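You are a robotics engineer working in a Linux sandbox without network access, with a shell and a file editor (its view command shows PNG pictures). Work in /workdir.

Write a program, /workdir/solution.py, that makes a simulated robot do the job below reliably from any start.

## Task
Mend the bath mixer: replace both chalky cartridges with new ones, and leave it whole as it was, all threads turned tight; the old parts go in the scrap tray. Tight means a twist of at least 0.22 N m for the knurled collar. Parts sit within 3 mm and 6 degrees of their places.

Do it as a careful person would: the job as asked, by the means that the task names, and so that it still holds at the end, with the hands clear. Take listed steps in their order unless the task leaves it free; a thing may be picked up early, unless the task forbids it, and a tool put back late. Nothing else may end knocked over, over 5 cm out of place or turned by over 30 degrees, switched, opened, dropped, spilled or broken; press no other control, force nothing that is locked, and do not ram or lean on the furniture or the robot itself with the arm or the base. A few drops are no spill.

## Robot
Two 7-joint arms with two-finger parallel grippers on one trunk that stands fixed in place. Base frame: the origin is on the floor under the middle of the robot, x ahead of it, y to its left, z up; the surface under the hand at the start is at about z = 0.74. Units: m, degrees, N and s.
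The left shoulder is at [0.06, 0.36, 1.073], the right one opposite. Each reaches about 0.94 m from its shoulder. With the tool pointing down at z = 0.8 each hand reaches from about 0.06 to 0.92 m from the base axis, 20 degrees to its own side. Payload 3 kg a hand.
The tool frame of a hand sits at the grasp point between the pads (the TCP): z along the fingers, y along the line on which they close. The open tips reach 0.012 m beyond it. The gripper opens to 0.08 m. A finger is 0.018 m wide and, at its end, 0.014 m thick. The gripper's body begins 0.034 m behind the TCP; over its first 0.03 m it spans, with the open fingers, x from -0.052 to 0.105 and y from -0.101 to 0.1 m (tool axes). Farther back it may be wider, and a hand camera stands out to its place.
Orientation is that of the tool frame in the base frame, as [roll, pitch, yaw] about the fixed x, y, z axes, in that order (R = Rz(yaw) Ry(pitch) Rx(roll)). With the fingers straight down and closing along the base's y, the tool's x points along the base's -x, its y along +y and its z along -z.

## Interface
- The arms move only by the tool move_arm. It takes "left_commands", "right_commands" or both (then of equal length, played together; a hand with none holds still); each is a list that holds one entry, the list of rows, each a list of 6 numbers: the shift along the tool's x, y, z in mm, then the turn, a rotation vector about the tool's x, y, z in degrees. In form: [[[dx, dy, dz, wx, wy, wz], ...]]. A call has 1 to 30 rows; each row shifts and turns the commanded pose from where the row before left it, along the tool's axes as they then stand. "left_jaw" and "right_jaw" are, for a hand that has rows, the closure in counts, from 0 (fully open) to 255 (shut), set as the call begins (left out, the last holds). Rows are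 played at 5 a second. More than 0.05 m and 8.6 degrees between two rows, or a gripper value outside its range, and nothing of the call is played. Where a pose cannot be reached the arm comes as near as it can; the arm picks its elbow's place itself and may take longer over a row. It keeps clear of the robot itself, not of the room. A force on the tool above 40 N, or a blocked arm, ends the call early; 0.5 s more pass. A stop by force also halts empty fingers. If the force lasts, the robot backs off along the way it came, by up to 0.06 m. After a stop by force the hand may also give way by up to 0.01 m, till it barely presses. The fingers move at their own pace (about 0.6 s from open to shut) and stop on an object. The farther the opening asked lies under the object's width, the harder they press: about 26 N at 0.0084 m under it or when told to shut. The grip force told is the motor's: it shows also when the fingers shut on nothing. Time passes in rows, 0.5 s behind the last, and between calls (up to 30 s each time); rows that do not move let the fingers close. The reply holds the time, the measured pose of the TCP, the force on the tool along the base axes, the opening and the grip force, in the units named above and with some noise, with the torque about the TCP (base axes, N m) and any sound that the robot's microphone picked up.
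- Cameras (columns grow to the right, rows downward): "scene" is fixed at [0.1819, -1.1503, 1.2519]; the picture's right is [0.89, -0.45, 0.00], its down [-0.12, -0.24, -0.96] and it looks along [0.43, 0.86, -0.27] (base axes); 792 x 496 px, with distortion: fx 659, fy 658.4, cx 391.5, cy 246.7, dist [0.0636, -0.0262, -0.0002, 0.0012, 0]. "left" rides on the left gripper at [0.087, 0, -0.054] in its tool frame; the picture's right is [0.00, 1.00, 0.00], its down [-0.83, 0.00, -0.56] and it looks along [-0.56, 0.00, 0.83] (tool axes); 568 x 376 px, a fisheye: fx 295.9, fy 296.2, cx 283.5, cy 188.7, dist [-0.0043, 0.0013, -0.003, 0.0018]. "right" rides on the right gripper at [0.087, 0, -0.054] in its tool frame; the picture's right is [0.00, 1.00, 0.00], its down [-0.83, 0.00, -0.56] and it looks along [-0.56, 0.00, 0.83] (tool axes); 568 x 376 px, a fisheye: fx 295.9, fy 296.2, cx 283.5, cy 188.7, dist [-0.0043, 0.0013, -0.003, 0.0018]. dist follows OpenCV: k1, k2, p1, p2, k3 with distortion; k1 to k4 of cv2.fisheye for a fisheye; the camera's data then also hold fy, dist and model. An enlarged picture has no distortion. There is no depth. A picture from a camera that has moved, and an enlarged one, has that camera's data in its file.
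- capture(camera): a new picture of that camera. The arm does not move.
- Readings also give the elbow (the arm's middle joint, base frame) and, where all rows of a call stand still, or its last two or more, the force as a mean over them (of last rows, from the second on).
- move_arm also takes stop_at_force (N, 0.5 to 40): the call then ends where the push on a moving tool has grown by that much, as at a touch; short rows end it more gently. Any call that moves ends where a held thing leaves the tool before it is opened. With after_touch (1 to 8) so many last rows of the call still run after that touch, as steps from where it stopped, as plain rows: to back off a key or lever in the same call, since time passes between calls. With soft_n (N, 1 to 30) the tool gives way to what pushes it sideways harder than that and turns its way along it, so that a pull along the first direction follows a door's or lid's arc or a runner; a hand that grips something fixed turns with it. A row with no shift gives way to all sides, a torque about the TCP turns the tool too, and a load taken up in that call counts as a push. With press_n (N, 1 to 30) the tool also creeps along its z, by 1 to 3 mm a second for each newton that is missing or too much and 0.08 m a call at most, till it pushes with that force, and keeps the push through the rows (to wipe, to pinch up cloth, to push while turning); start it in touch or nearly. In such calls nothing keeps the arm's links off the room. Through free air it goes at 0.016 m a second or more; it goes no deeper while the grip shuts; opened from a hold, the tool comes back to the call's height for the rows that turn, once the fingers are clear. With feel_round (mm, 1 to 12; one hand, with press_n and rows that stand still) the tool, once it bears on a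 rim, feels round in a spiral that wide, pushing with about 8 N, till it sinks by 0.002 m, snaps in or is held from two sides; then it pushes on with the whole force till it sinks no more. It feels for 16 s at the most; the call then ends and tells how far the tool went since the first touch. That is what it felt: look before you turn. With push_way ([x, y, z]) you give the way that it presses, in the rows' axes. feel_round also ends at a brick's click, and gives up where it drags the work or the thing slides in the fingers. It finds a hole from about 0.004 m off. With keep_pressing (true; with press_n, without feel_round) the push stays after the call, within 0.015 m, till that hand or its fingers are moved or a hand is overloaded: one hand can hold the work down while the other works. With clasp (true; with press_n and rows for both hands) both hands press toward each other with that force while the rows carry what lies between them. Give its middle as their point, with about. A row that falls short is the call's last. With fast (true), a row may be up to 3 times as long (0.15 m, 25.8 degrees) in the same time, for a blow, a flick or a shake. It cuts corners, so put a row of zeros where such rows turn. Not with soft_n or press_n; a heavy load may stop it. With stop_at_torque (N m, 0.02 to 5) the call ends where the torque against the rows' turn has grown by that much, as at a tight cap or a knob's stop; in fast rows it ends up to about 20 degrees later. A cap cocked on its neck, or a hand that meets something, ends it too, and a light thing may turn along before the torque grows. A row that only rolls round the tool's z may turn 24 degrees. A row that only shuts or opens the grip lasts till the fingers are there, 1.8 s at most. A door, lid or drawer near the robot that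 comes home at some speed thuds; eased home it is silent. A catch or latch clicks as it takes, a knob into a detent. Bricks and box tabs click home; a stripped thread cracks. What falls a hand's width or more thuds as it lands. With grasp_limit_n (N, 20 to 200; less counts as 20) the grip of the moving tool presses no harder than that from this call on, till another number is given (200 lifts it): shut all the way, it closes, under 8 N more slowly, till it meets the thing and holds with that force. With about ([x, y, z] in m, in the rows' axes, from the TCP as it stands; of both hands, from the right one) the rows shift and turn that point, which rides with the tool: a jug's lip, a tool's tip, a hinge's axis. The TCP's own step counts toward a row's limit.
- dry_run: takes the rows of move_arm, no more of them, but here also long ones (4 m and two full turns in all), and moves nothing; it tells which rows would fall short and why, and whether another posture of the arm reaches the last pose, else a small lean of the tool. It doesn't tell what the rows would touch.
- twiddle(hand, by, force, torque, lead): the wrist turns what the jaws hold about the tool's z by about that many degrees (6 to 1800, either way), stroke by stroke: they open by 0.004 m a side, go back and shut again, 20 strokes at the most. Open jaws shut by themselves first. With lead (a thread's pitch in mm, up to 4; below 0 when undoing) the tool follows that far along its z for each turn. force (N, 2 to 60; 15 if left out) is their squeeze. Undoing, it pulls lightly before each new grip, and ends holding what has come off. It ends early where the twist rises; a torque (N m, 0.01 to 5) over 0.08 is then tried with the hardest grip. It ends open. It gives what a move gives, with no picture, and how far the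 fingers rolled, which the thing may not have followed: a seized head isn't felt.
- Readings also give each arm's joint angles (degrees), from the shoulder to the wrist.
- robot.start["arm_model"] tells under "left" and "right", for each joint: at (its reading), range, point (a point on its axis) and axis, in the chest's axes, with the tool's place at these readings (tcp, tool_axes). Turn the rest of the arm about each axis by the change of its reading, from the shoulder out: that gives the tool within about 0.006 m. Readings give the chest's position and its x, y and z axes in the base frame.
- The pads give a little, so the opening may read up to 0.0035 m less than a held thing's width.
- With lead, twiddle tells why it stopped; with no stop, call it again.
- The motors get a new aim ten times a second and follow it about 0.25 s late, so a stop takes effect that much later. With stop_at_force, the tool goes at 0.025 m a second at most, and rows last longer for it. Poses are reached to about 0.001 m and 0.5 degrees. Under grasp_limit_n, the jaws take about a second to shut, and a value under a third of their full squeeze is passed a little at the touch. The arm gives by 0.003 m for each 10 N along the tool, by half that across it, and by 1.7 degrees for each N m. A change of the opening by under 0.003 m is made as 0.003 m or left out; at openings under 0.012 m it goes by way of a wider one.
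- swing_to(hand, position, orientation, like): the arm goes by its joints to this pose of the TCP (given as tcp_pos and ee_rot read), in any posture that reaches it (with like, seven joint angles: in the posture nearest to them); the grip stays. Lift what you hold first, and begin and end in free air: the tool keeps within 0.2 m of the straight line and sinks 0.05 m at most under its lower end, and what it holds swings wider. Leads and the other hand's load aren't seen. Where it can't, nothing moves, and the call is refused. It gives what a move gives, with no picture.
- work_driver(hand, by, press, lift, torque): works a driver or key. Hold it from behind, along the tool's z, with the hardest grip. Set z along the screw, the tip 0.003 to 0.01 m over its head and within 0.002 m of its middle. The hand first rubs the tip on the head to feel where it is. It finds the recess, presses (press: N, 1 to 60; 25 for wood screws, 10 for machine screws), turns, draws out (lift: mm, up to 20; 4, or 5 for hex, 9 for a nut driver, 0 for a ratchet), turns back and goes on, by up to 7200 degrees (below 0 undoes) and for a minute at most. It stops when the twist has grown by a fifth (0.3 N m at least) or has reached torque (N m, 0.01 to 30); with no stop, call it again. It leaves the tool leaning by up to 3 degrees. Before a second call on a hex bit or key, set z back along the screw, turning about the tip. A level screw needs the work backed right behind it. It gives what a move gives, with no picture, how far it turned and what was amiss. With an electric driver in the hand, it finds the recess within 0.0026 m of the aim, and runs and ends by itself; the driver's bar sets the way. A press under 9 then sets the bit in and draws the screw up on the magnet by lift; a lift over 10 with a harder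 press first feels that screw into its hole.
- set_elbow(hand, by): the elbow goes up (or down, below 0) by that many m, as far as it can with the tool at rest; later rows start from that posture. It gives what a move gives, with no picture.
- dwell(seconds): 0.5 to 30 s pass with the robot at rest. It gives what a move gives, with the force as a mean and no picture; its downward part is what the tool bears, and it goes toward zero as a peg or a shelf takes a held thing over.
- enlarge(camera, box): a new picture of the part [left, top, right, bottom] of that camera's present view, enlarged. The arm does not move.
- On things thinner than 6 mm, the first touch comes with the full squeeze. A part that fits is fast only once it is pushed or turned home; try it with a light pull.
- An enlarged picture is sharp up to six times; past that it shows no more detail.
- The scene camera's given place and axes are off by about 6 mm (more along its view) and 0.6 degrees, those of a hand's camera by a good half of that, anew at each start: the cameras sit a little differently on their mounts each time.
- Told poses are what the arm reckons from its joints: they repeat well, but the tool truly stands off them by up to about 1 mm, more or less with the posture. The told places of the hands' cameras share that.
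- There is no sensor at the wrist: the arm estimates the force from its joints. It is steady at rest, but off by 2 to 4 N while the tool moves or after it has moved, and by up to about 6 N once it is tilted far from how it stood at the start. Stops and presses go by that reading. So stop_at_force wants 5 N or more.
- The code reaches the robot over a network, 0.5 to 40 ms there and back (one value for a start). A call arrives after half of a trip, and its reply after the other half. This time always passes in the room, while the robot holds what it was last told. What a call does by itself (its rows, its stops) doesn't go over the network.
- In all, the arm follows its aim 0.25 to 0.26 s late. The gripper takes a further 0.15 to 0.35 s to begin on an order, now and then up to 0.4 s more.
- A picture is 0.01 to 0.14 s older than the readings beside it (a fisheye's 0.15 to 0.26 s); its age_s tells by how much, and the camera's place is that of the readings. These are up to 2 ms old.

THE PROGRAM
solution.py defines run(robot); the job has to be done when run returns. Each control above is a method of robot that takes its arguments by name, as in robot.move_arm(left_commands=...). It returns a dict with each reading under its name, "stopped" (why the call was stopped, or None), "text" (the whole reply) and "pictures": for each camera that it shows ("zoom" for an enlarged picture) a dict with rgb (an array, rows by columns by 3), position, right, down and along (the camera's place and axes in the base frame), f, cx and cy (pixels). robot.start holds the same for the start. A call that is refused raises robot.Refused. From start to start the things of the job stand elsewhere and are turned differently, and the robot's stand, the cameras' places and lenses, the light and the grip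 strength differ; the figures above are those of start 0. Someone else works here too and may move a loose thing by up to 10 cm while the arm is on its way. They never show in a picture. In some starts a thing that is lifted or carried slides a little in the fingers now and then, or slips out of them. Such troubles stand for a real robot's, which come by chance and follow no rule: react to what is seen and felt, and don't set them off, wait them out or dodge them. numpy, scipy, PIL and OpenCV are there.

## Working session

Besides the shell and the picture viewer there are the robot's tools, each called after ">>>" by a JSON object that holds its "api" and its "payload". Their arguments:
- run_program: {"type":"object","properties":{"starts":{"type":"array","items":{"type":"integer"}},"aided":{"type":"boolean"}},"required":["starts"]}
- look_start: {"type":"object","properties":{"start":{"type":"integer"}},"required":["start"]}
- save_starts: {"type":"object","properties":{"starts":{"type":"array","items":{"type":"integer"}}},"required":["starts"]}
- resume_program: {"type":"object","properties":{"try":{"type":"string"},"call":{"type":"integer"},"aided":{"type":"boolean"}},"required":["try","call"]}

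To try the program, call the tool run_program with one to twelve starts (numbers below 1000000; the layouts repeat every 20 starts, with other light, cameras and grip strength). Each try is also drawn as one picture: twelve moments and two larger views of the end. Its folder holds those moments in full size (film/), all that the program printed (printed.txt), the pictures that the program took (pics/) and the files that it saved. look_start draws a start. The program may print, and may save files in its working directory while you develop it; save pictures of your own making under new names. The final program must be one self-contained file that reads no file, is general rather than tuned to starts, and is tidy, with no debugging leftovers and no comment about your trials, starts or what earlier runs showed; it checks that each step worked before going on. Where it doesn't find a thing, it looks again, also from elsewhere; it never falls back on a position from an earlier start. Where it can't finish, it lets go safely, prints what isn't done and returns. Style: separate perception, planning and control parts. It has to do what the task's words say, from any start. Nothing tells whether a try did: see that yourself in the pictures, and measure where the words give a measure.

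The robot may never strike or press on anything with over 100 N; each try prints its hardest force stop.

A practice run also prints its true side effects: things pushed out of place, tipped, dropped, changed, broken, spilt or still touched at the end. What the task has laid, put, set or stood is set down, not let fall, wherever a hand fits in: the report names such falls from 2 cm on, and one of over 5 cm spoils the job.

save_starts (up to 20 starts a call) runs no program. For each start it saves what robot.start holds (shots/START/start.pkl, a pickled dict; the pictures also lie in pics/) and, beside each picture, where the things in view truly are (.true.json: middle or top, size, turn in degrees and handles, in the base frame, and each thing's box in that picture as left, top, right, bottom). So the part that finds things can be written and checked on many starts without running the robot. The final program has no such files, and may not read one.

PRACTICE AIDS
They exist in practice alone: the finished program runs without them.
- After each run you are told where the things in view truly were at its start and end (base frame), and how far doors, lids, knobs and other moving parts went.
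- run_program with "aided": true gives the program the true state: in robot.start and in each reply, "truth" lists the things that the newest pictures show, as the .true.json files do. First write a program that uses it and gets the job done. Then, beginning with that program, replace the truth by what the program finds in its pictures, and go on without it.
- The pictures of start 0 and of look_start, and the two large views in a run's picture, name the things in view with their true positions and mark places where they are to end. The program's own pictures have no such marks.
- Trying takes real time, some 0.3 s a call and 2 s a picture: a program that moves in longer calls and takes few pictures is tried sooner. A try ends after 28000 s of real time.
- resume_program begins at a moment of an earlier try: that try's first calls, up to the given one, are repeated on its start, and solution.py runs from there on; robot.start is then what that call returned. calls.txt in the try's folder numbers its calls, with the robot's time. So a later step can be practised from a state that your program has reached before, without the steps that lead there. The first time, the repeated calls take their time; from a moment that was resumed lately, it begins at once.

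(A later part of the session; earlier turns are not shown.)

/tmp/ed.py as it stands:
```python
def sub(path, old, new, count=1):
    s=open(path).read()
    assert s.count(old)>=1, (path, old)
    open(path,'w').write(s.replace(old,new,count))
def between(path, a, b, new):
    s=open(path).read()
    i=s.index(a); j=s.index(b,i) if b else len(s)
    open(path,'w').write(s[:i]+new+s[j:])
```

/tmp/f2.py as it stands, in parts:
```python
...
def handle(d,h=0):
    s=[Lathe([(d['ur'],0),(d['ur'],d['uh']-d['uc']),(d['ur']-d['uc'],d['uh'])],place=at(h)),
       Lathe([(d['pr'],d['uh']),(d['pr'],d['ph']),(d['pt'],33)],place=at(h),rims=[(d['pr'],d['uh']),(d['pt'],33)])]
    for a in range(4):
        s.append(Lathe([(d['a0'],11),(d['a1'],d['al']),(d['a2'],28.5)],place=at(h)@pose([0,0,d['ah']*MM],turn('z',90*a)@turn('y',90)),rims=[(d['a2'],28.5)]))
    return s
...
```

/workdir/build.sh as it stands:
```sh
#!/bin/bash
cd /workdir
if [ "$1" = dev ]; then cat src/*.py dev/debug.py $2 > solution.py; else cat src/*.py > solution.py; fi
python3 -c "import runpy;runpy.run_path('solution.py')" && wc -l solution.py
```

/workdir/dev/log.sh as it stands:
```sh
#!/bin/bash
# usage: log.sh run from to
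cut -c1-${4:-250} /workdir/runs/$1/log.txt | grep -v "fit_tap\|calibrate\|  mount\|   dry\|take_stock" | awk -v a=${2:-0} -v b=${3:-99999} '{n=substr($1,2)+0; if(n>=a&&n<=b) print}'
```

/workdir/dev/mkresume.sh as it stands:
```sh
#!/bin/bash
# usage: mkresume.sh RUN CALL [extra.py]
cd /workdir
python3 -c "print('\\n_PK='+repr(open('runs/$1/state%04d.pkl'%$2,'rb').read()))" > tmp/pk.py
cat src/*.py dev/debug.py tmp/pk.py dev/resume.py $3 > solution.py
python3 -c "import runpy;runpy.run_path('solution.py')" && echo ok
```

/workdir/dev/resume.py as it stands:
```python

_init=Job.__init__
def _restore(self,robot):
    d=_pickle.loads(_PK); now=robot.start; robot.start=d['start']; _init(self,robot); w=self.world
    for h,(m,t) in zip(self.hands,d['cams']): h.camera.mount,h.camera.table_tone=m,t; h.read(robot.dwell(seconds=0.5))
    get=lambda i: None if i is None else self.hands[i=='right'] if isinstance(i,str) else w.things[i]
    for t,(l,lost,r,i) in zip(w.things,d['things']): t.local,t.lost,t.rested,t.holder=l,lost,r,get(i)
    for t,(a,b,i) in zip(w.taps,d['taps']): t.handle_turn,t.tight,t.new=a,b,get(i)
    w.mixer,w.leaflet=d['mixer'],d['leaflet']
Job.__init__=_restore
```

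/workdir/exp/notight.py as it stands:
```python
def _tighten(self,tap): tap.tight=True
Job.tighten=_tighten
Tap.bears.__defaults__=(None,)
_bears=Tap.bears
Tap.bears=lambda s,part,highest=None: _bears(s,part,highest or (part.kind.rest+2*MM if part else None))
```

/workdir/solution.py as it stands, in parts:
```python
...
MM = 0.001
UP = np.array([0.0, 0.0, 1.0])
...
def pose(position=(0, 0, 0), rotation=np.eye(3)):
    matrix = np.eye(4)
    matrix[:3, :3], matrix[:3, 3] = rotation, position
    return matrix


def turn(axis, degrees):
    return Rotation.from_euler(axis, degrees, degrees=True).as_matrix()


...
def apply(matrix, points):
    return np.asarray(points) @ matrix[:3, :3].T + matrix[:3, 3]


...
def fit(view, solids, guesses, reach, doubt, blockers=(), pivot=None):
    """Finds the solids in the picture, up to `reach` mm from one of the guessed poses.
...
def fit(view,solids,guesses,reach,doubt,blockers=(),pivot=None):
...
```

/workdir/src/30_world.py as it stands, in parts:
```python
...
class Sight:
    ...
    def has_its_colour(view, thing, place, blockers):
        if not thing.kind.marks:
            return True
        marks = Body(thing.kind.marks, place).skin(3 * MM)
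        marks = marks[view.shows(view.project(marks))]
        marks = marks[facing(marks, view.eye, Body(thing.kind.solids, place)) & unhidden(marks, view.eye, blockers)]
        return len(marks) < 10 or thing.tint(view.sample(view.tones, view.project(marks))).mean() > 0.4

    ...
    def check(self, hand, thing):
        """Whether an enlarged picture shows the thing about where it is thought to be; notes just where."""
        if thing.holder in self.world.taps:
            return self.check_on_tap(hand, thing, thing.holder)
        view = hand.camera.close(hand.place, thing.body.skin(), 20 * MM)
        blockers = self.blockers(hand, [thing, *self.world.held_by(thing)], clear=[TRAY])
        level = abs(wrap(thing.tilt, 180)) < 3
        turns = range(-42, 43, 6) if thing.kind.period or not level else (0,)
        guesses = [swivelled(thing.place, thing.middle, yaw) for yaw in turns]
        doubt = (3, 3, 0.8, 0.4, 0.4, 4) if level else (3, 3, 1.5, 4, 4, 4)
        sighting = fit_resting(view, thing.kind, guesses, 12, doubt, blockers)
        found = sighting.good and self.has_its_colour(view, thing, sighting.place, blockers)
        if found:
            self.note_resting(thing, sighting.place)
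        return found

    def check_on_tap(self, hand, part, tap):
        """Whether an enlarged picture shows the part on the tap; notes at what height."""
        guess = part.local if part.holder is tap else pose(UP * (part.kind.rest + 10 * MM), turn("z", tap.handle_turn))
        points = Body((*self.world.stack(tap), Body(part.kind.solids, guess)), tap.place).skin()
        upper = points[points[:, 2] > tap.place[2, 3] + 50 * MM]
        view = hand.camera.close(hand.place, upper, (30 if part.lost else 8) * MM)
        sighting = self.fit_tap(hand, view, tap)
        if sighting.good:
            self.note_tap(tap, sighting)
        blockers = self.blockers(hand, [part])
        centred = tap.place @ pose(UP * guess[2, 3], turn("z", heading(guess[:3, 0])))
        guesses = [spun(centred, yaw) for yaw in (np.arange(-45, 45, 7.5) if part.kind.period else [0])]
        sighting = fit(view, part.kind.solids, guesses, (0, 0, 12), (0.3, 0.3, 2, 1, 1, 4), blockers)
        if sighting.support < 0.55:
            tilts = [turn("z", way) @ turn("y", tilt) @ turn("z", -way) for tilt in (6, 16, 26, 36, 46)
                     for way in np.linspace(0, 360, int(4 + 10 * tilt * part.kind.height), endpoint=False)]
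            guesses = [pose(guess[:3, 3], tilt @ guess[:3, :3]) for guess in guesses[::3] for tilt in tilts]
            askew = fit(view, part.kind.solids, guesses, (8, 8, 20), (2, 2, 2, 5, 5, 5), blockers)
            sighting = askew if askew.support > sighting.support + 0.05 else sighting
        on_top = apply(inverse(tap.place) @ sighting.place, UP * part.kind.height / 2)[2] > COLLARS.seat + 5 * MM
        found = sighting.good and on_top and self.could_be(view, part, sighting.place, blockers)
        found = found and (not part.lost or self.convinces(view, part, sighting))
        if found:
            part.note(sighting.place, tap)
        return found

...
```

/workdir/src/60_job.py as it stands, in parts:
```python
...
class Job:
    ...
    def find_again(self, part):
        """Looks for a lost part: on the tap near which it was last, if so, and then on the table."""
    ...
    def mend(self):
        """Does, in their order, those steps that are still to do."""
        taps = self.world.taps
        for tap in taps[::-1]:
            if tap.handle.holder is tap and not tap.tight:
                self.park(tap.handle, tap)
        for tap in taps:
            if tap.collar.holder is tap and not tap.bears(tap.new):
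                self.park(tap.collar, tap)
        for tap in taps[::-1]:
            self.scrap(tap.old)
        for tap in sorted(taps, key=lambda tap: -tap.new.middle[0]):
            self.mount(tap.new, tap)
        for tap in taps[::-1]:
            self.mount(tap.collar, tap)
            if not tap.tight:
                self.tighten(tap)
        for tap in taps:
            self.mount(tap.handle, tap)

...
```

View /workdir/runs/035_start43/film.png

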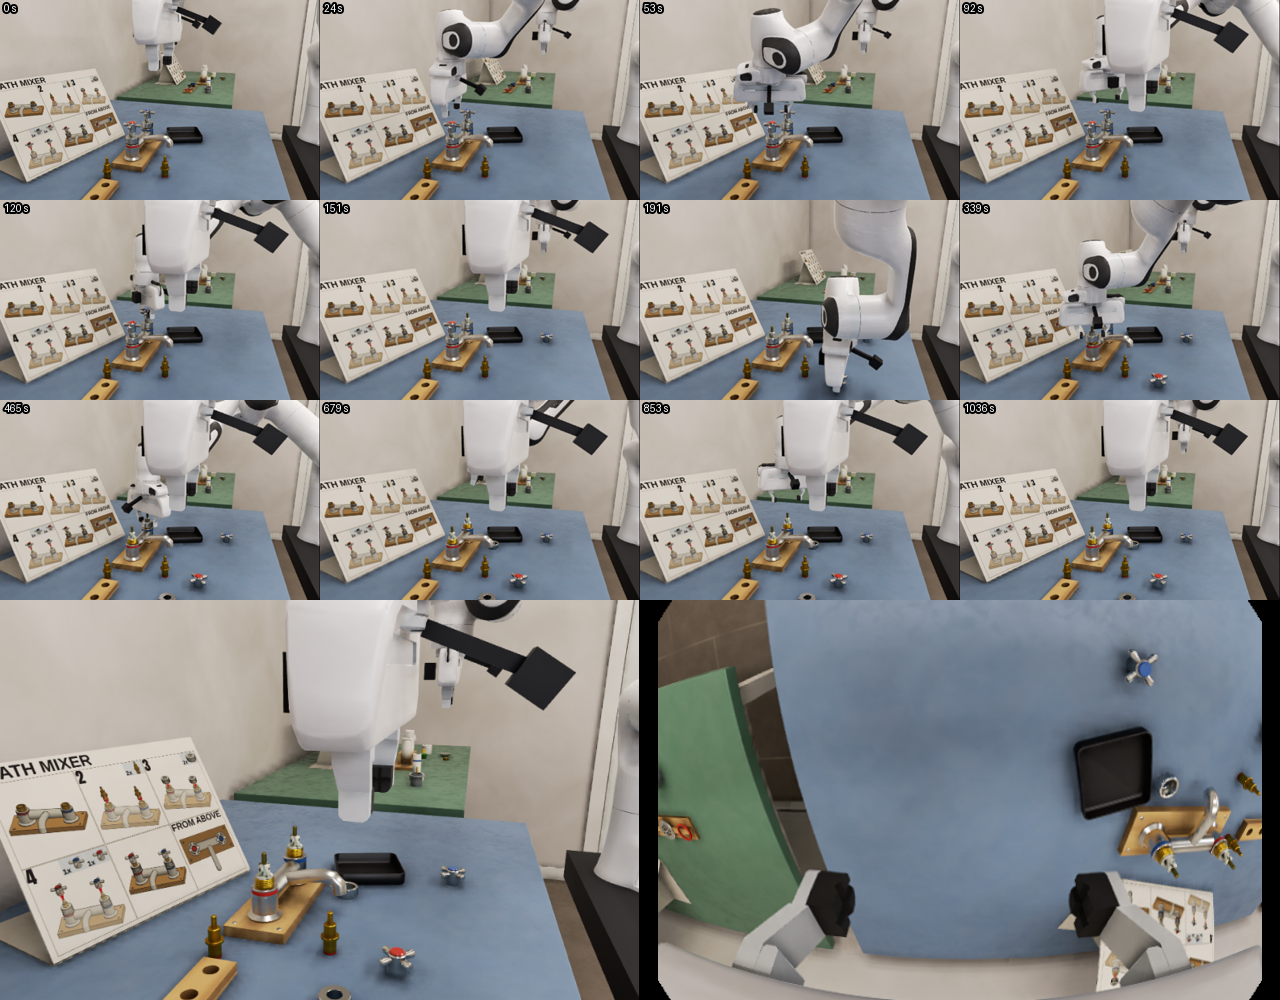

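```bash
cd /workdir && python3 - <<'EOF'
import sys; sys.path.insert(0,'/tmp')
from ed import *
sub('src/60_job.py','''        taps = self.world.taps
        for tap in taps[::-1]:
            if tap.handle.holder''','''        taps = self.world.taps
        for part in self.world.parts:
            if part.lost:
                self.find_again(part)
        for tap in taps[::-1]:
            if tap.handle.holder''')
EOF
dev/mkresume.sh 034_start43 232 exp/notight.py
```

```text
ok
```

>>> {"api": "resume_program", "payload": {"try": "034_start43", "call": 232, "aided": true}}

```text
start 43: the program ran to its end; ended at 1308 s after 512 calls; force stops 0; side effects: none; picture: runs/036_start43/film.png
truly, at the start (base frame, m): brass cartridge middle [0.714, 0.154, 0.772], turned 75.0 degrees; hot tap handle middle [0.68, 0.045, 0.863], turned -90.0 degrees; brass cartridge middle [0.559, 0.096, 0.772], turned -28.0 degrees; cold tap handle middle [0.68, -0.105, 0.863], turned -90.0 degrees; knurled collar middle [0.68, 0.045, 0.821], turned -90.0 degrees; knurled collar middle [0.68, -0.105, 0.821], turned -90.0 degrees; chalky cartridge middle [0.68, 0.045, 0.832], turned -90.0 degrees; chalky cartridge middle [0.68, -0.105, 0.832], turned -90.0 degrees; scrap tray top [0.563, -0.213, 0.744], turned -70.0 degrees; scrap tray middle [0.563, -0.213, 0.752], turned -70.0 degrees; spares block middle [0.69, 0.24, 0.749], turned -90.0 degrees
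truly, at the end (base frame, m): brass cartridge middle [0.68, 0.045, 0.832], turned 59.0 degrees; hot tap handle middle [0.68, 0.045, 0.863], turned -90.0 degrees; brass cartridge middle [0.68, -0.105, 0.832], turned -15.0 degrees; cold tap handle middle [0.68, -0.105, 0.863], turned -90.0 degrees; knurled collar middle [0.68, 0.045, 0.827], turned 124.0 degrees; knurled collar middle [0.68, -0.105, 0.827], turned -159.0 degrees; chalky cartridge middle [0.542, -0.226, 0.776], turned -91.0 degrees; chalky cartridge middle [0.589, -0.211, 0.776], turned -55.0 degrees; scrap tray top [0.564, -0.218, 0.744], turned -72.0 degrees; scrap tray middle [0.564, -0.218, 0.752], turned -72.0 degrees
The mixer is mended.
```

```bash
cd /workdir && dev/log.sh 036_start43 0 140 230 | head -70; ls runs/034_start46/state* | tr '\n' ' '; dev/mkresume.sh 034_start46 503 exp/notight.py
```

```text
[2 t589] find_again ['cold collar']
[10 t601]   fit2 check_on_tap cold collar sup 0.17 [ 0.6807 -0.1052  0.8205] tilt 0.5 yaw -0 moved [ 0.   0.  -7.1] err  0.5s
[10 t601]   fit3 check_on_tap cold collar sup 0.49 [ 0.6826 -0.1099  0.803 ] tilt 43.8 yaw 7 moved [  2.   -4.7 -24.7] err  2.1s
[14 t607]   fit5 check_on_tap cold collar sup 0.19 [ 0.6809 -0.1055  0.8206] tilt 0.6 yaw -0 moved [ 0.1  0.  -7.2] err  0.5s
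[14 t607]   fit6 check_on_tap cold collar sup 0.58 [ 0.6843 -0.1053  0.8018] tilt 36.1 yaw -0 moved [  3.5   0.2 -26. ] err  2.0s
[18 t614]   fit8 check_on_tap cold collar sup 0.20 [ 0.6812 -0.1049  0.8221] tilt 0.6 yaw -0 moved [ 0.2  0.  -5.5] err  0.5s
[18 t614]   fit9 check_on_tap cold collar sup 0.59 [ 0.6801 -0.1059  0.8007] tilt 9.3 yaw -1 moved [ -0.9  -1.  -26.9] err  2.0s
[23 t622]   fit10 recognise scrap tray sup 0.48 [ 0.5643 -0.2181  0.7402] tilt 0.3 yaw 106 moved [ 0.5 -0.4  0.2] err  1.0s
[24 t622]   fit11 recognise cold collar sup 0.51 [ 0.5817 -0.1066  0.7444] tilt 0.1 yaw -0 moved [0.6 0.9 4.4] err  0.5s
[24 t622]   fit12 recognise cold collar sup 0.66 [ 0.5815 -0.1065  0.7605] tilt 179.7 yaw 180 moved [0.4 1.  1.5] err  1.7s
[24 t622]    lost [] strays [] leaflet True
[24 t622] plan ['old cold cartridge']
[25 t622]    -> right [ 0.681  -0.1049  0.8426] yaw 0 lean 0 0.0425 0.042 None
[25 t622] pick ['old cold cartridge']
[28 t629]   fit14 check_on_tap old cold cartridge sup 0.73 [ 0.6807 -0.1056  0.8008] tilt 0.3 yaw -0 moved [-0.1  0.1  0.3] err  0.7s
[30 t636]    move_arm right {'stop_at_force': 9} p [0.6808, -0.1053, 0.8425] [-179.9, -0.1, 179.6] F [-1.1, 0.6, 1.4] T [0.03, -0.2, 0.05] w 0.0418 g 0.0  []
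[38 t645]   fit15 check_grip old cold cartridge sup 0.69 [ 0.6828 -0.106   0.8388] tilt 2.2 yaw -0 moved [ 2.  -0.2 -0.8] err  0.6s
[42 t650]   fit16 check_grip old cold cartridge sup 0.66 [ 0.5407 -0.2175  0.7819] tilt 0.2 yaw 0 moved [-0.1 -0.1 -0. ] err  0.6s
[44 t650]   fit17 recognise scrap tray sup 0.43 [ 0.5586 -0.2131  0.7415] tilt 0.4 yaw 16 moved [20.9  7.7  1.5] err  0.8s
[44 t650]    lost [] strays [array([ 0.5662, -0.2816])] leaflet True
[45 t650]   fit18 check scrap tray sup 0.68 [ 0.5666 -0.218   0.739 ] tilt 0.5 yaw 108 moved [ 2.8 -9.1 -1. ] err  0.6s
[45 t650] PRINT Trying again, as the spot for the old cold cartridge is no longer fit.
[46 t650]   fit19 check_grip old cold cartridge sup 0.66 [ 0.5407 -0.2175  0.7819] tilt 0.2 yaw 0 moved [ 0.  -0.1 -0. ] err  0.6s
[50 t657]   fit20 check_grip old cold cartridge sup 0.67 [ 0.5895 -0.2108  0.7826] tilt 0.2 yaw 30 moved [ 0.2 -0.1 -0.2] err  0.6s
[51 t657]    lost [] strays [] leaflet True
[52 t657]   fit21 check scrap tray sup 0.90 [ 0.5656 -0.218   0.7389] tilt 0.6 yaw 108 moved [-1.  -0.  -1.1] err  0.5s
[52 t657] stand ['right', 'old cold cartridge', 'scrap tray']
[58 t664]   fit22 check_grip old cold cartridge sup 0.69 [ 0.5898 -0.2114  0.7445] tilt 0.0 yaw 30 moved [-0.1 -0.5 -0.1] err  0.5s
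[58 t664] release ['right', 'old cold cartridge', 'scrap tray']
[62 t670]   fit23 check old cold cartridge sup 0.74 [ 0.5892 -0.2112  0.7447] tilt 0.2 yaw 30 moved [-0.6  0.2  0.7] err  0.7s
[62 t670] plan ['old hot cartridge']
[65 t675]    -> left [0.6804 0.045  0.8427] yaw 0 lean 0 0.0425 0.042 None
[65 t675] pick ['old hot cartridge']
[69 t684]   fit25 check_on_tap old hot cartridge sup 0.70 [0.68   0.0455 0.8005] tilt 0.3 yaw -0 moved [-0.1  0.1  0.3] err  0.7s
[71 t690]    move_arm left {'stop_at_force': 9} p [0.6805, 0.0464, 0.8426] [179.7, -0.1, 179.6] F [-0.7, 0.4, 0.7] T [-0.2, 0.11, -0.17] w 0.0423 g 0.1  []
[75 t696]   fit26 check_grip old hot cartridge sup 0.64 [0.6818 0.0449 0.8363] tilt 1.2 yaw -0 moved [ 1.6 -0.2 -0.6] err  0.6s
[81 t705]   fit27 check_grip old hot cartridge sup 0.67 [ 0.5422 -0.2255  0.782 ] tilt 0.2 yaw 0 moved [-0.4 -0.3 -0.1] err  0.6s
[82 t705]    lost [] strays [] leaflet True
[83 t705]   fit28 check scrap tray sup 0.82 [ 0.5669 -0.2171  0.7385] tilt 0.5 yaw 108 moved [ 1.3  0.8 -1.5] err  0.7s
[83 t705] stand ['left', 'old hot cartridge', 'scrap tray']
[89 t713]   fit29 check_grip old hot cartridge sup 0.70 [ 0.5428 -0.2258  0.7451] tilt 0.1 yaw 0 moved [-0.  -0.6  0.1] err  0.6s
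[89 t713] release ['left', 'old hot cartridge', 'scrap tray']
[93 t718]   fit30 check old hot cartridge sup 0.72 [ 0.5426 -0.226   0.7455] tilt 0.0 yaw -0 moved [-0.2 -0.2  1.5] err  0.7s
[93 t718] plan ['new cartridge']
[94 t718]    -> left [0.7159 0.1524 0.7825] yaw 15 lean 0 0.0425 0.042 None
[94 t718] pick ['new cartridge']
[98 t729]    lost [] strays [] leaflet True
[99 t729]   fit31 check spares block sup 0.93 [0.6899 0.2406 0.7398] tilt 0.1 yaw 90 moved [-2.6  1.1 -0.2] err  0.8s
[101 t732]   fit32 check new cartridge sup 0.75 [0.7141 0.1539 0.7398] tilt 0.1 yaw 0 moved [-1.7  1.5 -0.2] err  0.7s
[103 t738]    move_arm left {'stop_at_force': 9} p [0.7144, 0.1545, 0.7824] [179.9, -0.1, -165.0] F [0.2, 1.1, 0.4] T [-0.24, 0.06, -0.09] w 0.042 g 0.1  []
[106 t741]   fit33 check_grip new cartridge sup 0.75 [0.7145 0.1531 0.7612] tilt 0.6 yaw -0 moved [ 0.3 -1.3  0.5] err  0.6s
[107 t741] fit_on ['left', 'new cartridge', 'hot tap']
[111 t747]   fit34 check_grip new cartridge sup 0.69 [0.6796 0.0455 0.8389] tilt 0.4 yaw -15 moved [-0.1 -1.  -0.3] err  0.5s
[113 t749]   fit36 check_grip new cartridge sup 0.68 [0.6807 0.0456 0.8299] tilt 0.4 yaw -15 moved [ 0.2 -0.9  0. ] err  0.5s
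runs/034_start46/state0080.pkl runs/034_start46/state0104.pkl runs/034_start46/state0132.pkl runs/034_start46/state0168.pkl runs/034_start46/state0174.pkl runs/034_start46/state0224.pkl runs/034_start46/state0252.pkl runs/034_start46/state0280.pkl runs/034_start46/state0341.pkl runs/034_start46/state0394.pkl runs/034_start46/state0437.pkl runs/034_start46/state0448.pkl runs/034_start46/state0477.pkl runs/034_start46/state0503.pkl runs/034_start46/state0649.pkl runs/034_start46/state0772.pkl ok
```

>>> {"api": "resume_program", "payload": {"try": "034_start46", "call": 503, "aided": true}}

```text
start 46: the program ran to its end; ended at 1418 s after 214 calls; force stops 1, the hardest at 40 N; side effects: none; picture: runs/037_start46/film.png
truly, at the start (base frame, m): brass cartridge middle [0.782, 0.05, 0.772], turned -161.0 degrees; hot tap handle middle [0.68, 0.095, 0.863], turned -90.0 degrees; brass cartridge middle [0.819, 0.361, 0.772], turned 152.0 degrees; cold tap handle middle [0.68, -0.055, 0.863], turned -90.0 degrees; knurled collar middle [0.68, 0.095, 0.821], turned -90.0 degrees; knurled collar middle [0.68, -0.055, 0.821], turned -90.0 degrees; chalky cartridge middle [0.68, 0.095, 0.832], turned -90.0 degrees; chalky cartridge middle [0.68, -0.055, 0.832], turned -90.0 degrees; scrap tray top [0.709, -0.294, 0.744], turned -56.0 degrees; scrap tray middle [0.709, -0.294, 0.752], turned -56.0 degrees; spares block middle [0.69, 0.29, 0.749], turned -90.0 degrees
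truly, at the end (base frame, m): brass cartridge middle [0.68, -0.055, 0.832], turned -159.0 degrees; hot tap handle middle [0.68, 0.094, 0.863], turned -180.0 degrees; brass cartridge middle [0.68, 0.095, 0.832], turned 149.0 degrees; cold tap handle middle [0.68, -0.055, 0.863], turned -90.0 degrees; knurled collar middle [0.68, 0.095, 0.827], turned -126.0 degrees; knurled collar middle [0.68, -0.055, 0.827], turned -101.0 degrees; chalky cartridge middle [0.675, -0.287, 0.776], turned -88.0 degrees; chalky cartridge middle [0.717, -0.32, 0.776], turned -135.0 degrees; scrap tray top [0.709, -0.294, 0.744], turned -56.0 degrees; spares block middle [0.69, 0.29, 0.749], turned -90.0 degrees
The mixer is mended.
```

```bash
cd /workdir && dev/log.sh 037_start46 0 9999 300 | grep -v "recognise" | head -90; grep -h "check_on_tap" runs/030*/log.txt | awk '{for(i=1;i<=NF;i++) if($i=="tilt" && $(i+1)>5) print}' | cut -c1-170 | head
```

```text
[2 t956] find_again ['hot handle']
[10 t967]    lost ['hot handle'] strays [array([0.423 , 0.1507])] leaflet True
[15 t984]    lost [] strays [] leaflet True
[15 t984] plan ['hot handle']
[16 t984]    -> left [0.416  0.1623 0.7988] yaw -0 lean 0 None 0.0 [-0.0345  0.0289  0.    ]
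[16 t984] drag ['hot handle']
[20 t1019]    lost [] strays [] leaflet True
[22 t1021]   fit11 check hot handle sup 0.54 [0.4109 0.1579 0.7482] tilt 48.7 yaw 52 moved [-0.5  0.4 -1.1] err [-0.1 -1.7  0.1] 1.3s
[22 t1021]   fit12 check hot handle sup 0.54 [0.4109 0.1579 0.7481] tilt 48.7 yaw 52 moved [ 0.1 -0.  -0.1] err [-0.  -1.7 -0. ] 0.8s
[22 t1021] PRINT Trying again, as the hot handle has gone.
[22 t1021] find_again ['hot handle']
[28 t1028]    lost ['hot handle'] strays [array([0.4233, 0.1518])] leaflet True
[33 t1041]    lost [] strays [] leaflet True
[33 t1041] plan ['hot handle']
[34 t1041]    -> left [0.416  0.1156 0.7988] yaw -0 lean 0 None 0.08 [-0.0345  0.0289  0.    ]
[34 t1041] drag ['hot handle']
[38 t1076]    lost [] strays [] leaflet True
[40 t1078]   fit19 check hot handle sup 0.64 [0.4117 0.1584 0.7474] tilt 48.4 yaw 52 moved [ 0.4  0.6 -1.9] err [ 0.7 -1.2 -0.6] 1.2s
[40 t1078] PRINT Trying again, as the hot handle has gone.
[40 t1078] find_again ['hot handle']
[46 t1085]    lost ['hot handle'] strays [array([0.4229, 0.1517])] leaflet True
[51 t1098]    lost [] strays [] leaflet True
[51 t1098] plan ['hot handle']
[52 t1098]    -> left [0.416  0.2096 0.7988] yaw -0 lean 0 None 0.08 [-0.0345  0.0289  0.    ]
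[52 t1098] drag ['hot handle']
[56 t1133]    lost [] strays [] leaflet True
[58 t1136]   fit26 check hot handle sup 0.56 [0.4101 0.1577 0.7487] tilt 49.0 yaw 53 moved [-1.4 -0.1 -0.6] err [-0.9 -1.9  0.6] 1.1s
[58 t1136]   fit27 check hot handle sup 0.56 [0.4101 0.1577 0.7487] tilt 49.0 yaw 53 moved [ 0. -0. -0.] err [-0.8 -2.   0.5] 0.7s
[58 t1136] PRINT Trying again, as the hot handle has gone.
[58 t1136] find_again ['hot handle']
[64 t1142]    lost ['hot handle'] strays [array([0.4228, 0.1515])] leaflet True
[69 t1156]    lost [] strays [] leaflet True
[69 t1156] plan ['hot handle']
[70 t1156]    -> left [0.4162 0.1626 0.7988] yaw 30 lean 0 None 0.0 [-0.0345  0.0289  0.    ]
[70 t1156] drag ['hot handle']
[74 t1190]    lost [] strays [] leaflet True
[76 t1193]   fit34 check hot handle sup 0.69 [0.4111 0.158  0.7477] tilt 48.6 yaw 53 moved [-0.4  0.1 -1.6] err [ 0.2 -1.6 -0.3] 1.2s
[78 t1198]    move_arm left {'stop_at_force': 9} p [0.4159, 0.1618, 0.804] [179.9, 0.0, -150.0] F [-0.9, 0.4, 0.0] T [-0.02, 0.0, -0.08] w 0.0 g 20.6  []
[84 t1207] find_again ['hot handle']
[90 t1212]    lost ['hot handle'] strays [array([0.436 , 0.1598])] leaflet True
[95 t1225]    lost ['hot handle'] strays [array([0.4374, 0.159 ])] leaflet True
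[100 t1239]    lost ['hot handle'] strays [array([0.4362, 0.1611])] leaflet True
[106 t1254]    lost [] strays [] leaflet True
[106 t1254] plan ['hot handle']
[107 t1254]    -> left [0.4396 0.1607 0.7605] yaw -12 lean 50 0.02 0.055 None
[107 t1254] pick ['hot handle']
[111 t1268]    lost [] strays [] leaflet True
[113 t1270]   fit46 check hot handle sup 0.60 [0.4222 0.164  0.7495] tilt 62.6 yaw 53 moved [-0.1 -0.5 -1.9] err [-0.5 -1.1 -1. ] 1.0s
[115 t1275]    move_arm left {'stop_at_force': 9} p [0.4401, 0.1596, 0.7604] [179.3, -49.9, 168.2] F [0.7, 1.5, -1.7] T [-0.14, 0.19, 0.05] w 0.0558 g 0.1  []
[119 t1280]   fit47 check_grip hot handle sup 0.54 [0.4218 0.1634 0.769 ] tilt 59.9 yaw 51 moved [-0.1 -0.7 -2.6] err [ 0.7 -1.7 -1.7] 0.6s
[119 t1280]   fit48 check_grip hot handle sup 0.51 [0.4213 0.1637 0.7704] tilt 60.8 yaw 51 moved [-0.6 -0.4 -1.3] err [ 0.3 -1.5 -0.6] 1.1s
[120 t1280] fit_on ['left', 'hot handle', 'hot tap']
[124 t1288]   fit49 check_grip hot handle sup 0.69 [0.6791 0.094  0.8803] tilt 0.8 yaw 0 moved [-1.   0.   0.2] err [-0.1 -1.8 -0.2] 0.4s
[127 t1291]   fit51 check_grip hot handle sup 0.67 [0.679  0.0929 0.8698] tilt 0.1 yaw -0 moved [-0.3 -0.5  0.2] err [ 0.  -2.1  0.3] 0.4s
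[148 t1315] release ['left', 'hot handle', 'hot tap']
[152 t1320]   fit54 check_on_tap hot handle sup 0.70 [0.6793 0.092  0.8462] tilt 0.2 yaw -0 moved [ 0.3 -0.7 -0.5] err [-0.6 -2.  -0.3] 0.8s
[152 t1320] plan ['cold handle']
[155 t1326]    -> right [ 0.48   -0.1403  0.76  ] yaw -0 lean 0 0.02 0.055 None
[155 t1326] pick ['cold handle']
[158 t1333]    lost [] strays [] leaflet True
[160 t1335]   fit55 check cold handle sup 0.61 [ 0.4802 -0.1406  0.7404] tilt 0.1 yaw 45 moved [ 0.2 -0.3  0.4] err [-0.8 -0.6 -0.1] 1.2s
[162 t1341]    move_arm right {'stop_at_force': 9} p [0.4805, -0.1406, 0.7598] [-180.0, 0.1, 179.9] F [-1.1, -0.6, -0.5] T [0.09, -0.1, 0.04] w 0.056 g 0.1  []
[165 t1344]   fit56 check_grip cold handle sup 0.65 [ 0.4806 -0.1408  0.7607] tilt 0.5 yaw 45 moved [-0.  -0.6  1. ] err [-0.5 -0.7  1.2] 0.6s
[166 t1344] fit_on ['right', 'cold handle', 'cold tap']
[170 t1351]   fit57 check_grip cold handle sup 0.67 [ 0.6802 -0.056   0.8819] tilt 0.3 yaw -0 moved [-0.4 -0.5  0.1] err [-0.7 -1.   0.4] 0.5s
[172 t1353]   fit59 check_grip cold handle sup 0.68 [ 0.6795 -0.0559  0.87  ] tilt 0.3 yaw 1 moved [ 0.  -0.8  0. ] err [-0.5 -1.   0.5] 0.5s
[190 t1375] release ['right', 'cold handle', 'cold tap']
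[194 t1379]   fit62 check_on_tap cold handle sup 0.69 [ 0.6793 -0.056   0.8463] tilt 0.2 yaw 1 moved [-0.   0.1  0. ] err [-0.6 -0.9 -0.2] 0.9s
[194 t1379] inspect []
[198 t1384]   fit64 check_on_tap cold handle sup 0.75 [ 0.6792 -0.0559  0.8459] tilt 0.2 yaw 0 moved [ 0.1  0.1 -0. ] err [-0.8 -0.8 -0.6] 0.8s
[199 t1384]   fit66 check_on_tap cold collar sup 0.71 [ 0.679  -0.0561  0.8173] tilt 0.7 yaw 120 moved [-0.3 -0.  -0.1] err [-0.9 -1.  -0.2] 0.5s
[205 t1400]   fit68 check_on_tap hot handle sup 0.73 [0.6789 0.0922 0.8463] tilt 0.1 yaw -0 moved [ 0.3 -0.6  0.2] err [-1.  -1.8 -0.2] 0.9s
[206 t1400]   fit70 check_on_tap hot collar sup 0.74 [0.6786 0.0928 0.8176] tilt 0.9 yaw -150 moved [-0.1 -0.1 -0.5] err [-1.3 -2.2  0.1] 0.5s
[212 t1414]    lost [] strays [] leaflet True
[214 t1418] PRINT The mixer is mended.
[214 t1418] end cpu 278.269703365 real 1397.6299164295197 rss 234.85546875
[10 t670]   fit3 check_on_tap old cold cartridge sup 0.65 [ 0.7264 -0.0046  0.8227] tilt 42.7 yaw 0 moved [-4.3  0.6 12.7] err [0.1 0.4 2.2] 3.1s
[14 t678]   fit6 check_on_tap old cold cartridge sup 0.70 [ 0.7261 -0.0045  0.8221] tilt 42.6 yaw 0 moved [-4.3  0.3 -0.1] err [-0.2  0.3  1.7] 3.7s
```

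```bash
cd /workdir && python3 - <<'EOF'
import sys; sys.path.insert(0,'/tmp')
from ed import *
p='src/30_world.py'
sub(p,"        found = sighting.good and self.has_its_colour(view, thing, sighting.place, blockers)\n","        found = sighting.good and (not level or self.has_its_colour(view, thing, sighting.place, blockers))\n")
sub(p,"pose(UP * (part.kind.rest + 10 * MM), turn(\"z\", tap.handle_turn))","pose(UP * (part.kind.seat + 11 * MM), turn(\"z\", tap.handle_turn))")
sub(p,'''            guesses = [pose(guess[:3, 3], tilt @ guess[:3, :3]) for guess in guesses[::3] for tilt in tilts]
            askew = fit(view, part.kind.solids, guesses, (8, 8, 20), (2, 2, 2, 5, 5, 5), blockers)
''','''            perch = apply(tap.place, UP * max(guess[2, 3], part.kind.seat + 22 * MM))
            guesses = [pose(perch, tilt @ upright[:3, :3]) for upright in guesses[::3] for tilt in tilts]
            askew = fit(view, part.kind.solids, guesses, (8, 8, 18), (2, 2, 2, 5, 5, 5), blockers)
''')
EOF
./build.sh && awk 'length>120' solution.py; grep -n "def check_on_tap" -A32 src/30_world.py; ./build.sh dev exp/drops.py
```

```text
2213 solution.py
454:    def check_on_tap(self, hand, part, tap):
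455-        """Whether an enlarged picture shows the part on the tap; notes at what height."""
456-        guess = part.local if part.holder is tap else pose(UP * (part.kind.seat + 11 * MM), turn("z", tap.handle_turn))
457-        points = Body((*self.world.stack(tap), Body(part.kind.solids, guess)), tap.place).skin()
458-        upper = points[points[:, 2] > tap.place[2, 3] + 50 * MM]
459-        view = hand.camera.close(hand.place, upper, (30 if part.lost else 8) * MM)
460-        sighting = self.fit_tap(hand, view, tap)
461-        if sighting.good:
462-            self.note_tap(tap, sighting)
463-        blockers = self.blockers(hand, [part])
464-        centred = tap.place @ pose(UP * guess[2, 3], turn("z", heading(guess[:3, 0])))
465-        guesses = [spun(centred, yaw) for yaw in (np.arange(-45, 45, 7.5) if part.kind.period else [0])]
466-        sighting = fit(view, part.kind.solids, guesses, (0, 0, 12), (0.3, 0.3, 2, 1, 1, 4), blockers)
467-        if sighting.support < 0.55:
468-            tilts = [turn("z", way) @ turn("y", tilt) @ turn("z", -way) for tilt in (6, 16, 26, 36, 46)
469-                     for way in np.linspace(0, 360, int(4 + 10 * tilt * part.kind.height), endpoint=False)]
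470-            perch = apply(tap.place, UP * max(guess[2, 3], part.kind.seat + 22 * MM))
471-            guesses = [pose(perch, tilt @ upright[:3, :3]) for upright in guesses[::3] for tilt in tilts]
472-            askew = fit(view, part.kind.solids, guesses, (8, 8, 18), (2, 2, 2, 5, 5, 5), blockers)
473-            sighting = askew if askew.support > sighting.support + 0.05 else sighting
474-        on_top = apply(inverse(tap.place) @ sighting.place, UP * part.kind.height / 2)[2] > COLLARS.seat + 5 * MM
475-        found = sighting.good and on_top and self.could_be(view, part, sighting.place, blockers)
476-        found = found and (not part.lost or self.convinces(view, part, sighting))
477-        if found:
478-            part.note(sighting.place, tap)
479-        return found
480-
481-    def check_grip(self, hand, part, tap=None):
482-        """Whether the part shows in the fingers; notes how it sits there, and where the tap under it is."""
483-        points = part.body.skin()
484-        if tap is not None:
485-            points = np.vstack([points, lifted(tap.place, 55 * MM)[:3, 3] + lattice([-0.02, 0.02], [-0.02, 0.02], [0])])
486-        view = hand.camera.close(hand.place, points, 8 * MM)
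2311 solution.py
```

```bash
cd /workdir && head -n -5 exp/drops.py > exp/drops2.py && tail -3 exp/drops2.py && cp -r src src_bak_038 && ./build.sh dev exp/drops2.py; cat dev/sum.sh
```

```text
        _drop['at']=max(0,_drop['at']-d[-1])
    return _play(self,rows,opening,**o)
Hand.play=_p
2306 solution.py
#!/bin/bash
# usage: sum.sh NNN
for d in /workdir/runs/$1_*; do echo "== $d"; grep "PRINT\|hand_over\|lay_down\|\] drag\|STOP" $d/log.txt | grep -v twiddle | cut -c1-${2:-200}; done
```

>>> {"api": "run_program", "payload": {"starts": [60,61,62,64,65,68], "aided": true}}

```text
start 60: the program ran to its end; ended at 1506 s after 691 calls; force stops 0; side effects: none; picture: runs/038_start60/film.png
truly, at the start (base frame, m): brass cartridge middle [0.798, 0.093, 0.772], turned -29.0 degrees; hot tap handle middle [0.73, 0.045, 0.863], turned -90.0 degrees; brass cartridge middle [0.69, 0.336, 0.772], turned 35.0 degrees; cold tap handle middle [0.73, -0.105, 0.863], turned -90.0 degrees; knurled collar middle [0.73, 0.045, 0.821], turned -90.0 degrees; knurled collar middle [0.73, -0.105, 0.821], turned -90.0 degrees; chalky cartridge middle [0.73, 0.045, 0.832], turned -90.0 degrees; chalky cartridge middle [0.73, -0.105, 0.832], turned -90.0 degrees; scrap tray top [0.853, -0.303, 0.744], turned -62.0 degrees; scrap tray middle [0.853, -0.303, 0.752], turned -62.0 degrees
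truly, at the end (base frame, m): brass cartridge middle [0.73, -0.105, 0.832], turned -44.0 degrees; hot tap handle middle [0.73, 0.045, 0.862], turned -90.0 degrees; brass cartridge middle [0.73, 0.045, 0.832], turned 34.0 degrees; cold tap handle middle [0.73, -0.105, 0.862], turned -90.0 degrees; knurled collar middle [0.73, 0.045, 0.821], turned -21.0 degrees; knurled collar middle [0.73, -0.105, 0.821], turned -147.0 degrees; chalky cartridge middle [0.844, -0.281, 0.776], turned -45.0 degrees; chalky cartridge middle [0.829, -0.317, 0.776], turned -75.0 degrees; scrap tray top [0.852, -0.302, 0.744], turned -62.0 degrees
The mixer is mended.

start 61: the program ran to its end; ended at 2059 s after 980 calls; force stops 0; side effects: none; picture: runs/038_start61/film.png
truly, at the start (base frame, m): brass cartridge middle [0.608, 0.287, 0.772], turned -14.0 degrees; hot tap handle middle [0.68, 0.145, 0.863], turned -90.0 degrees; brass cartridge middle [0.661, 0.44, 0.772], turned 134.0 degrees; cold tap handle middle [0.68, -0.005, 0.863], turned -90.0 degrees; knurled collar middle [0.68, 0.145, 0.821], turned -90.0 degrees; knurled collar middle [0.68, -0.005, 0.821], turned -90.0 degrees; chalky cartridge middle [0.68, 0.145, 0.832], turned -90.0 degrees; chalky cartridge middle [0.68, -0.005, 0.832], turned -90.0 degrees; scrap tray top [0.553, -0.214, 0.744], turned -120.0 degrees; spares block middle [0.69, 0.34, 0.749], turned -90.0 degrees; scrap tray middle [0.553, -0.214, 0.752], turned -120.0 degrees
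truly, at the end (base frame, m): brass cartridge middle [0.68, -0.005, 0.832], turned -12.0 degrees; hot tap handle middle [0.68, 0.145, 0.862], turned -90.0 degrees; brass cartridge middle [0.68, 0.145, 0.832], turned 133.0 degrees; cold tap handle middle [0.68, -0.005, 0.862], turned 0.0 degrees; knurled collar middle [0.68, 0.145, 0.821], turned -60.0 degrees; knurled collar middle [0.68, -0.005, 0.821], turned 177.0 degrees; chalky cartridge middle [0.503, -0.254, 0.776], turned -106.0 degrees; chalky cartridge middle [0.545, -0.281, 0.776], turned -162.0 degrees; scrap tray top [0.524, -0.266, 0.744], turned -121.0 degrees; scrap tray middle [0.524, -0.266, 0.752], turned -121.0 degrees; spares block middle [0.69, 0.34, 0.749], turned -90.0 degrees
The mixer is mended.

start 62: the program ran to its end; ended at 2244 s after 1064 calls; force stops 0; side effects: none; picture: runs/038_start62/film.png
truly, at the start (base frame, m): brass cartridge middle [0.619, 0.127, 0.772], turned 16.0 degrees; hot tap handle middle [0.78, 0.095, 0.863], turned -90.0 degrees; brass cartridge middle [0.736, 0.2, 0.772], turned -11.0 degrees; cold tap handle middle [0.78, -0.055, 0.863], turned -90.0 degrees; knurled collar middle [0.78, 0.095, 0.821], turned -90.0 degrees; knurled collar middle [0.78, -0.055, 0.821], turned -90.0 degrees; chalky cartridge middle [0.78, 0.095, 0.832], turned -90.0 degrees; chalky cartridge middle [0.78, -0.055, 0.832], turned -90.0 degrees; scrap tray top [0.636, -0.25, 0.744], turned -109.0 degrees; scrap tray middle [0.636, -0.25, 0.752], turned -109.0 degrees
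truly, at the end (base frame, m): brass cartridge middle [0.78, -0.054, 0.832], turned 15.0 degrees; hot tap handle middle [0.78, 0.095, 0.862], turned -90.0 degrees; brass cartridge middle [0.78, 0.095, 0.832], turned 6.0 degrees; cold tap handle middle [0.78, -0.055, 0.862], turned 90.0 degrees; knurled collar middle [0.78, 0.095, 0.821], turned 2.0 degrees; knurled collar middle [0.78, -0.055, 0.821], turned 64.0 degrees; chalky cartridge middle [0.621, -0.246, 0.776], turned 123.0 degrees; chalky cartridge middle [0.657, -0.285, 0.776], turned 13.0 degrees; scrap tray top [0.642, -0.254, 0.744], turned -111.0 degrees; scrap tray middle [0.642, -0.254, 0.752], turned -111.0 degrees
The mixer is mended.

start 64: the program ran to its end; ended at 1950 s after 930 calls; force stops 0; side effects: none; picture: runs/038_start64/film.png
truly, at the start (base frame, m): brass cartridge middle [0.795, 0.141, 0.772], turned 57.0 degrees; hot tap handle middle [0.73, 0.145, 0.863], turned -90.0 degrees; brass cartridge middle [0.603, 0.247, 0.772], turned -115.0 degrees; cold tap handle middle [0.73, -0.005, 0.863], turned -90.0 degrees; knurled collar middle [0.73, 0.145, 0.821], turned -90.0 degrees; knurled collar middle [0.73, -0.005, 0.821], turned -90.0 degrees; chalky cartridge middle [0.73, 0.145, 0.832], turned -90.0 degrees; chalky cartridge middle [0.73, -0.005, 0.832], turned -90.0 degrees; scrap tray top [0.735, -0.216, 0.744], turned -75.0 degrees; spares block middle [0.74, 0.34, 0.749], turned -90.0 degrees; scrap tray middle [0.735, -0.216, 0.752], turned -75.0 degrees
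truly, at the end (base frame, m): brass cartridge middle [0.73, -0.005, 0.832], turned 52.0 degrees; hot tap handle middle [0.73, 0.145, 0.862], turned -90.0 degrees; brass cartridge middle [0.73, 0.145, 0.832], turned -120.0 degrees; cold tap handle middle [0.73, -0.005, 0.862], turned -180.0 degrees; knurled collar middle [0.73, 0.145, 0.821], turned -14.0 degrees; knurled collar middle [0.73, -0.005, 0.821], turned 98.0 degrees; chalky cartridge middle [0.71, -0.222, 0.776], turned -121.0 degrees; chalky cartridge middle [0.758, -0.21, 0.776], turned -90.0 degrees; scrap tray top [0.735, -0.216, 0.744], turned -75.0 degrees
The mixer is mended.

start 65: the program ran to its end; ended at 4165 s after 1402 calls; force stops 0; side effects: none; picture: runs/038_start65/film.png
truly, at the start (base frame, m): brass cartridge middle [0.575, 0.118, 0.772], turned -124.0 degrees; hot tap handle middle [0.73, 0.045, 0.863], turned -90.0 degrees; brass cartridge middle [0.808, 0.336, 0.772], turned 106.0 degrees; cold tap handle middle [0.73, -0.105, 0.863], turned -90.0 degrees; knurled collar middle [0.73, 0.045, 0.821], turned -90.0 degrees; knurled collar middle [0.73, -0.105, 0.821], turned -90.0 degrees; chalky cartridge middle [0.73, 0.045, 0.832], turned -90.0 degrees; chalky cartridge middle [0.73, -0.105, 0.832], turned -90.0 degrees; scrap tray top [0.665, -0.239, 0.744], turned -85.0 degrees; scrap tray middle [0.665, -0.239, 0.752], turned -85.0 degrees
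truly, at the end (base frame, m): brass cartridge middle [0.73, -0.104, 0.832], turned 39.0 degrees; hot tap handle middle [0.73, 0.045, 0.862], turned 0.0 degrees; brass cartridge middle [0.73, 0.046, 0.832], turned 101.0 degrees; cold tap handle middle [0.73, -0.105, 0.862], turned -90.0 degrees; knurled collar middle [0.73, 0.045, 0.821], turned 46.0 degrees; knurled collar middle [0.73, -0.105, 0.821], turned -83.0 degrees; chalky cartridge middle [0.636, -0.267, 0.759], turned 154.0 degrees; chalky cartridge middle [0.661, -0.294, 0.776], turned -127.0 degrees; scrap tray top [0.663, -0.269, 0.744], turned -91.0 degrees; scrap tray middle [0.663, -0.269, 0.752], turned -91.0 degrees
Taking stock, as the cold handle did not get to its place.
The mixer is mended.

start 68: the program ran to its end; ended at 2018 s after 993 calls; force stops 0; side effects: none; picture: runs/038_start68/film.png
truly, at the start (base frame, m): brass cartridge middle [0.788, 0.329, 0.772], turned -139.0 degrees; hot tap handle middle [0.68, 0.095, 0.863], turned -90.0 degrees; brass cartridge middle [0.567, 0.133, 0.772], turned 142.0 degrees; cold tap handle middle [0.68, -0.055, 0.863], turned -90.0 degrees; knurled collar middle [0.68, 0.095, 0.821], turned -90.0 degrees; knurled collar middle [0.68, -0.055, 0.821], turned -90.0 degrees; chalky cartridge middle [0.68, 0.095, 0.832], turned -90.0 degrees; chalky cartridge middle [0.68, -0.055, 0.832], turned -90.0 degrees; scrap tray top [0.619, -0.312, 0.744], turned -95.0 degrees; spares block middle [0.69, 0.29, 0.749], turned -90.0 degrees; scrap tray middle [0.619, -0.312, 0.752], turned -95.0 degrees
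truly, at the end (base frame, m): brass cartridge middle [0.679, 0.095, 0.832], turned -141.0 degrees; hot tap handle middle [0.68, 0.095, 0.862], turned -90.0 degrees; brass cartridge middle [0.68, -0.055, 0.832], turned 169.0 degrees; cold tap handle middle [0.68, -0.054, 0.862], turned 180.0 degrees; knurled collar middle [0.68, 0.095, 0.821], turned 142.0 degrees; knurled collar middle [0.68, -0.055, 0.821], turned 97.0 degrees; chalky cartridge middle [0.651, -0.288, 0.776], turned -90.0 degrees; chalky cartridge middle [0.588, -0.325, 0.759], turned -68.0 degrees; scrap tray top [0.618, -0.312, 0.744], turned -95.0 degrees; scrap tray middle [0.618, -0.312, 0.752], turned -95.0 degrees; spares block middle [0.69, 0.29, 0.749], turned -90.0 degrees
Taking stock, as the cold collar did not get to its place.
The mixer is mended.
```

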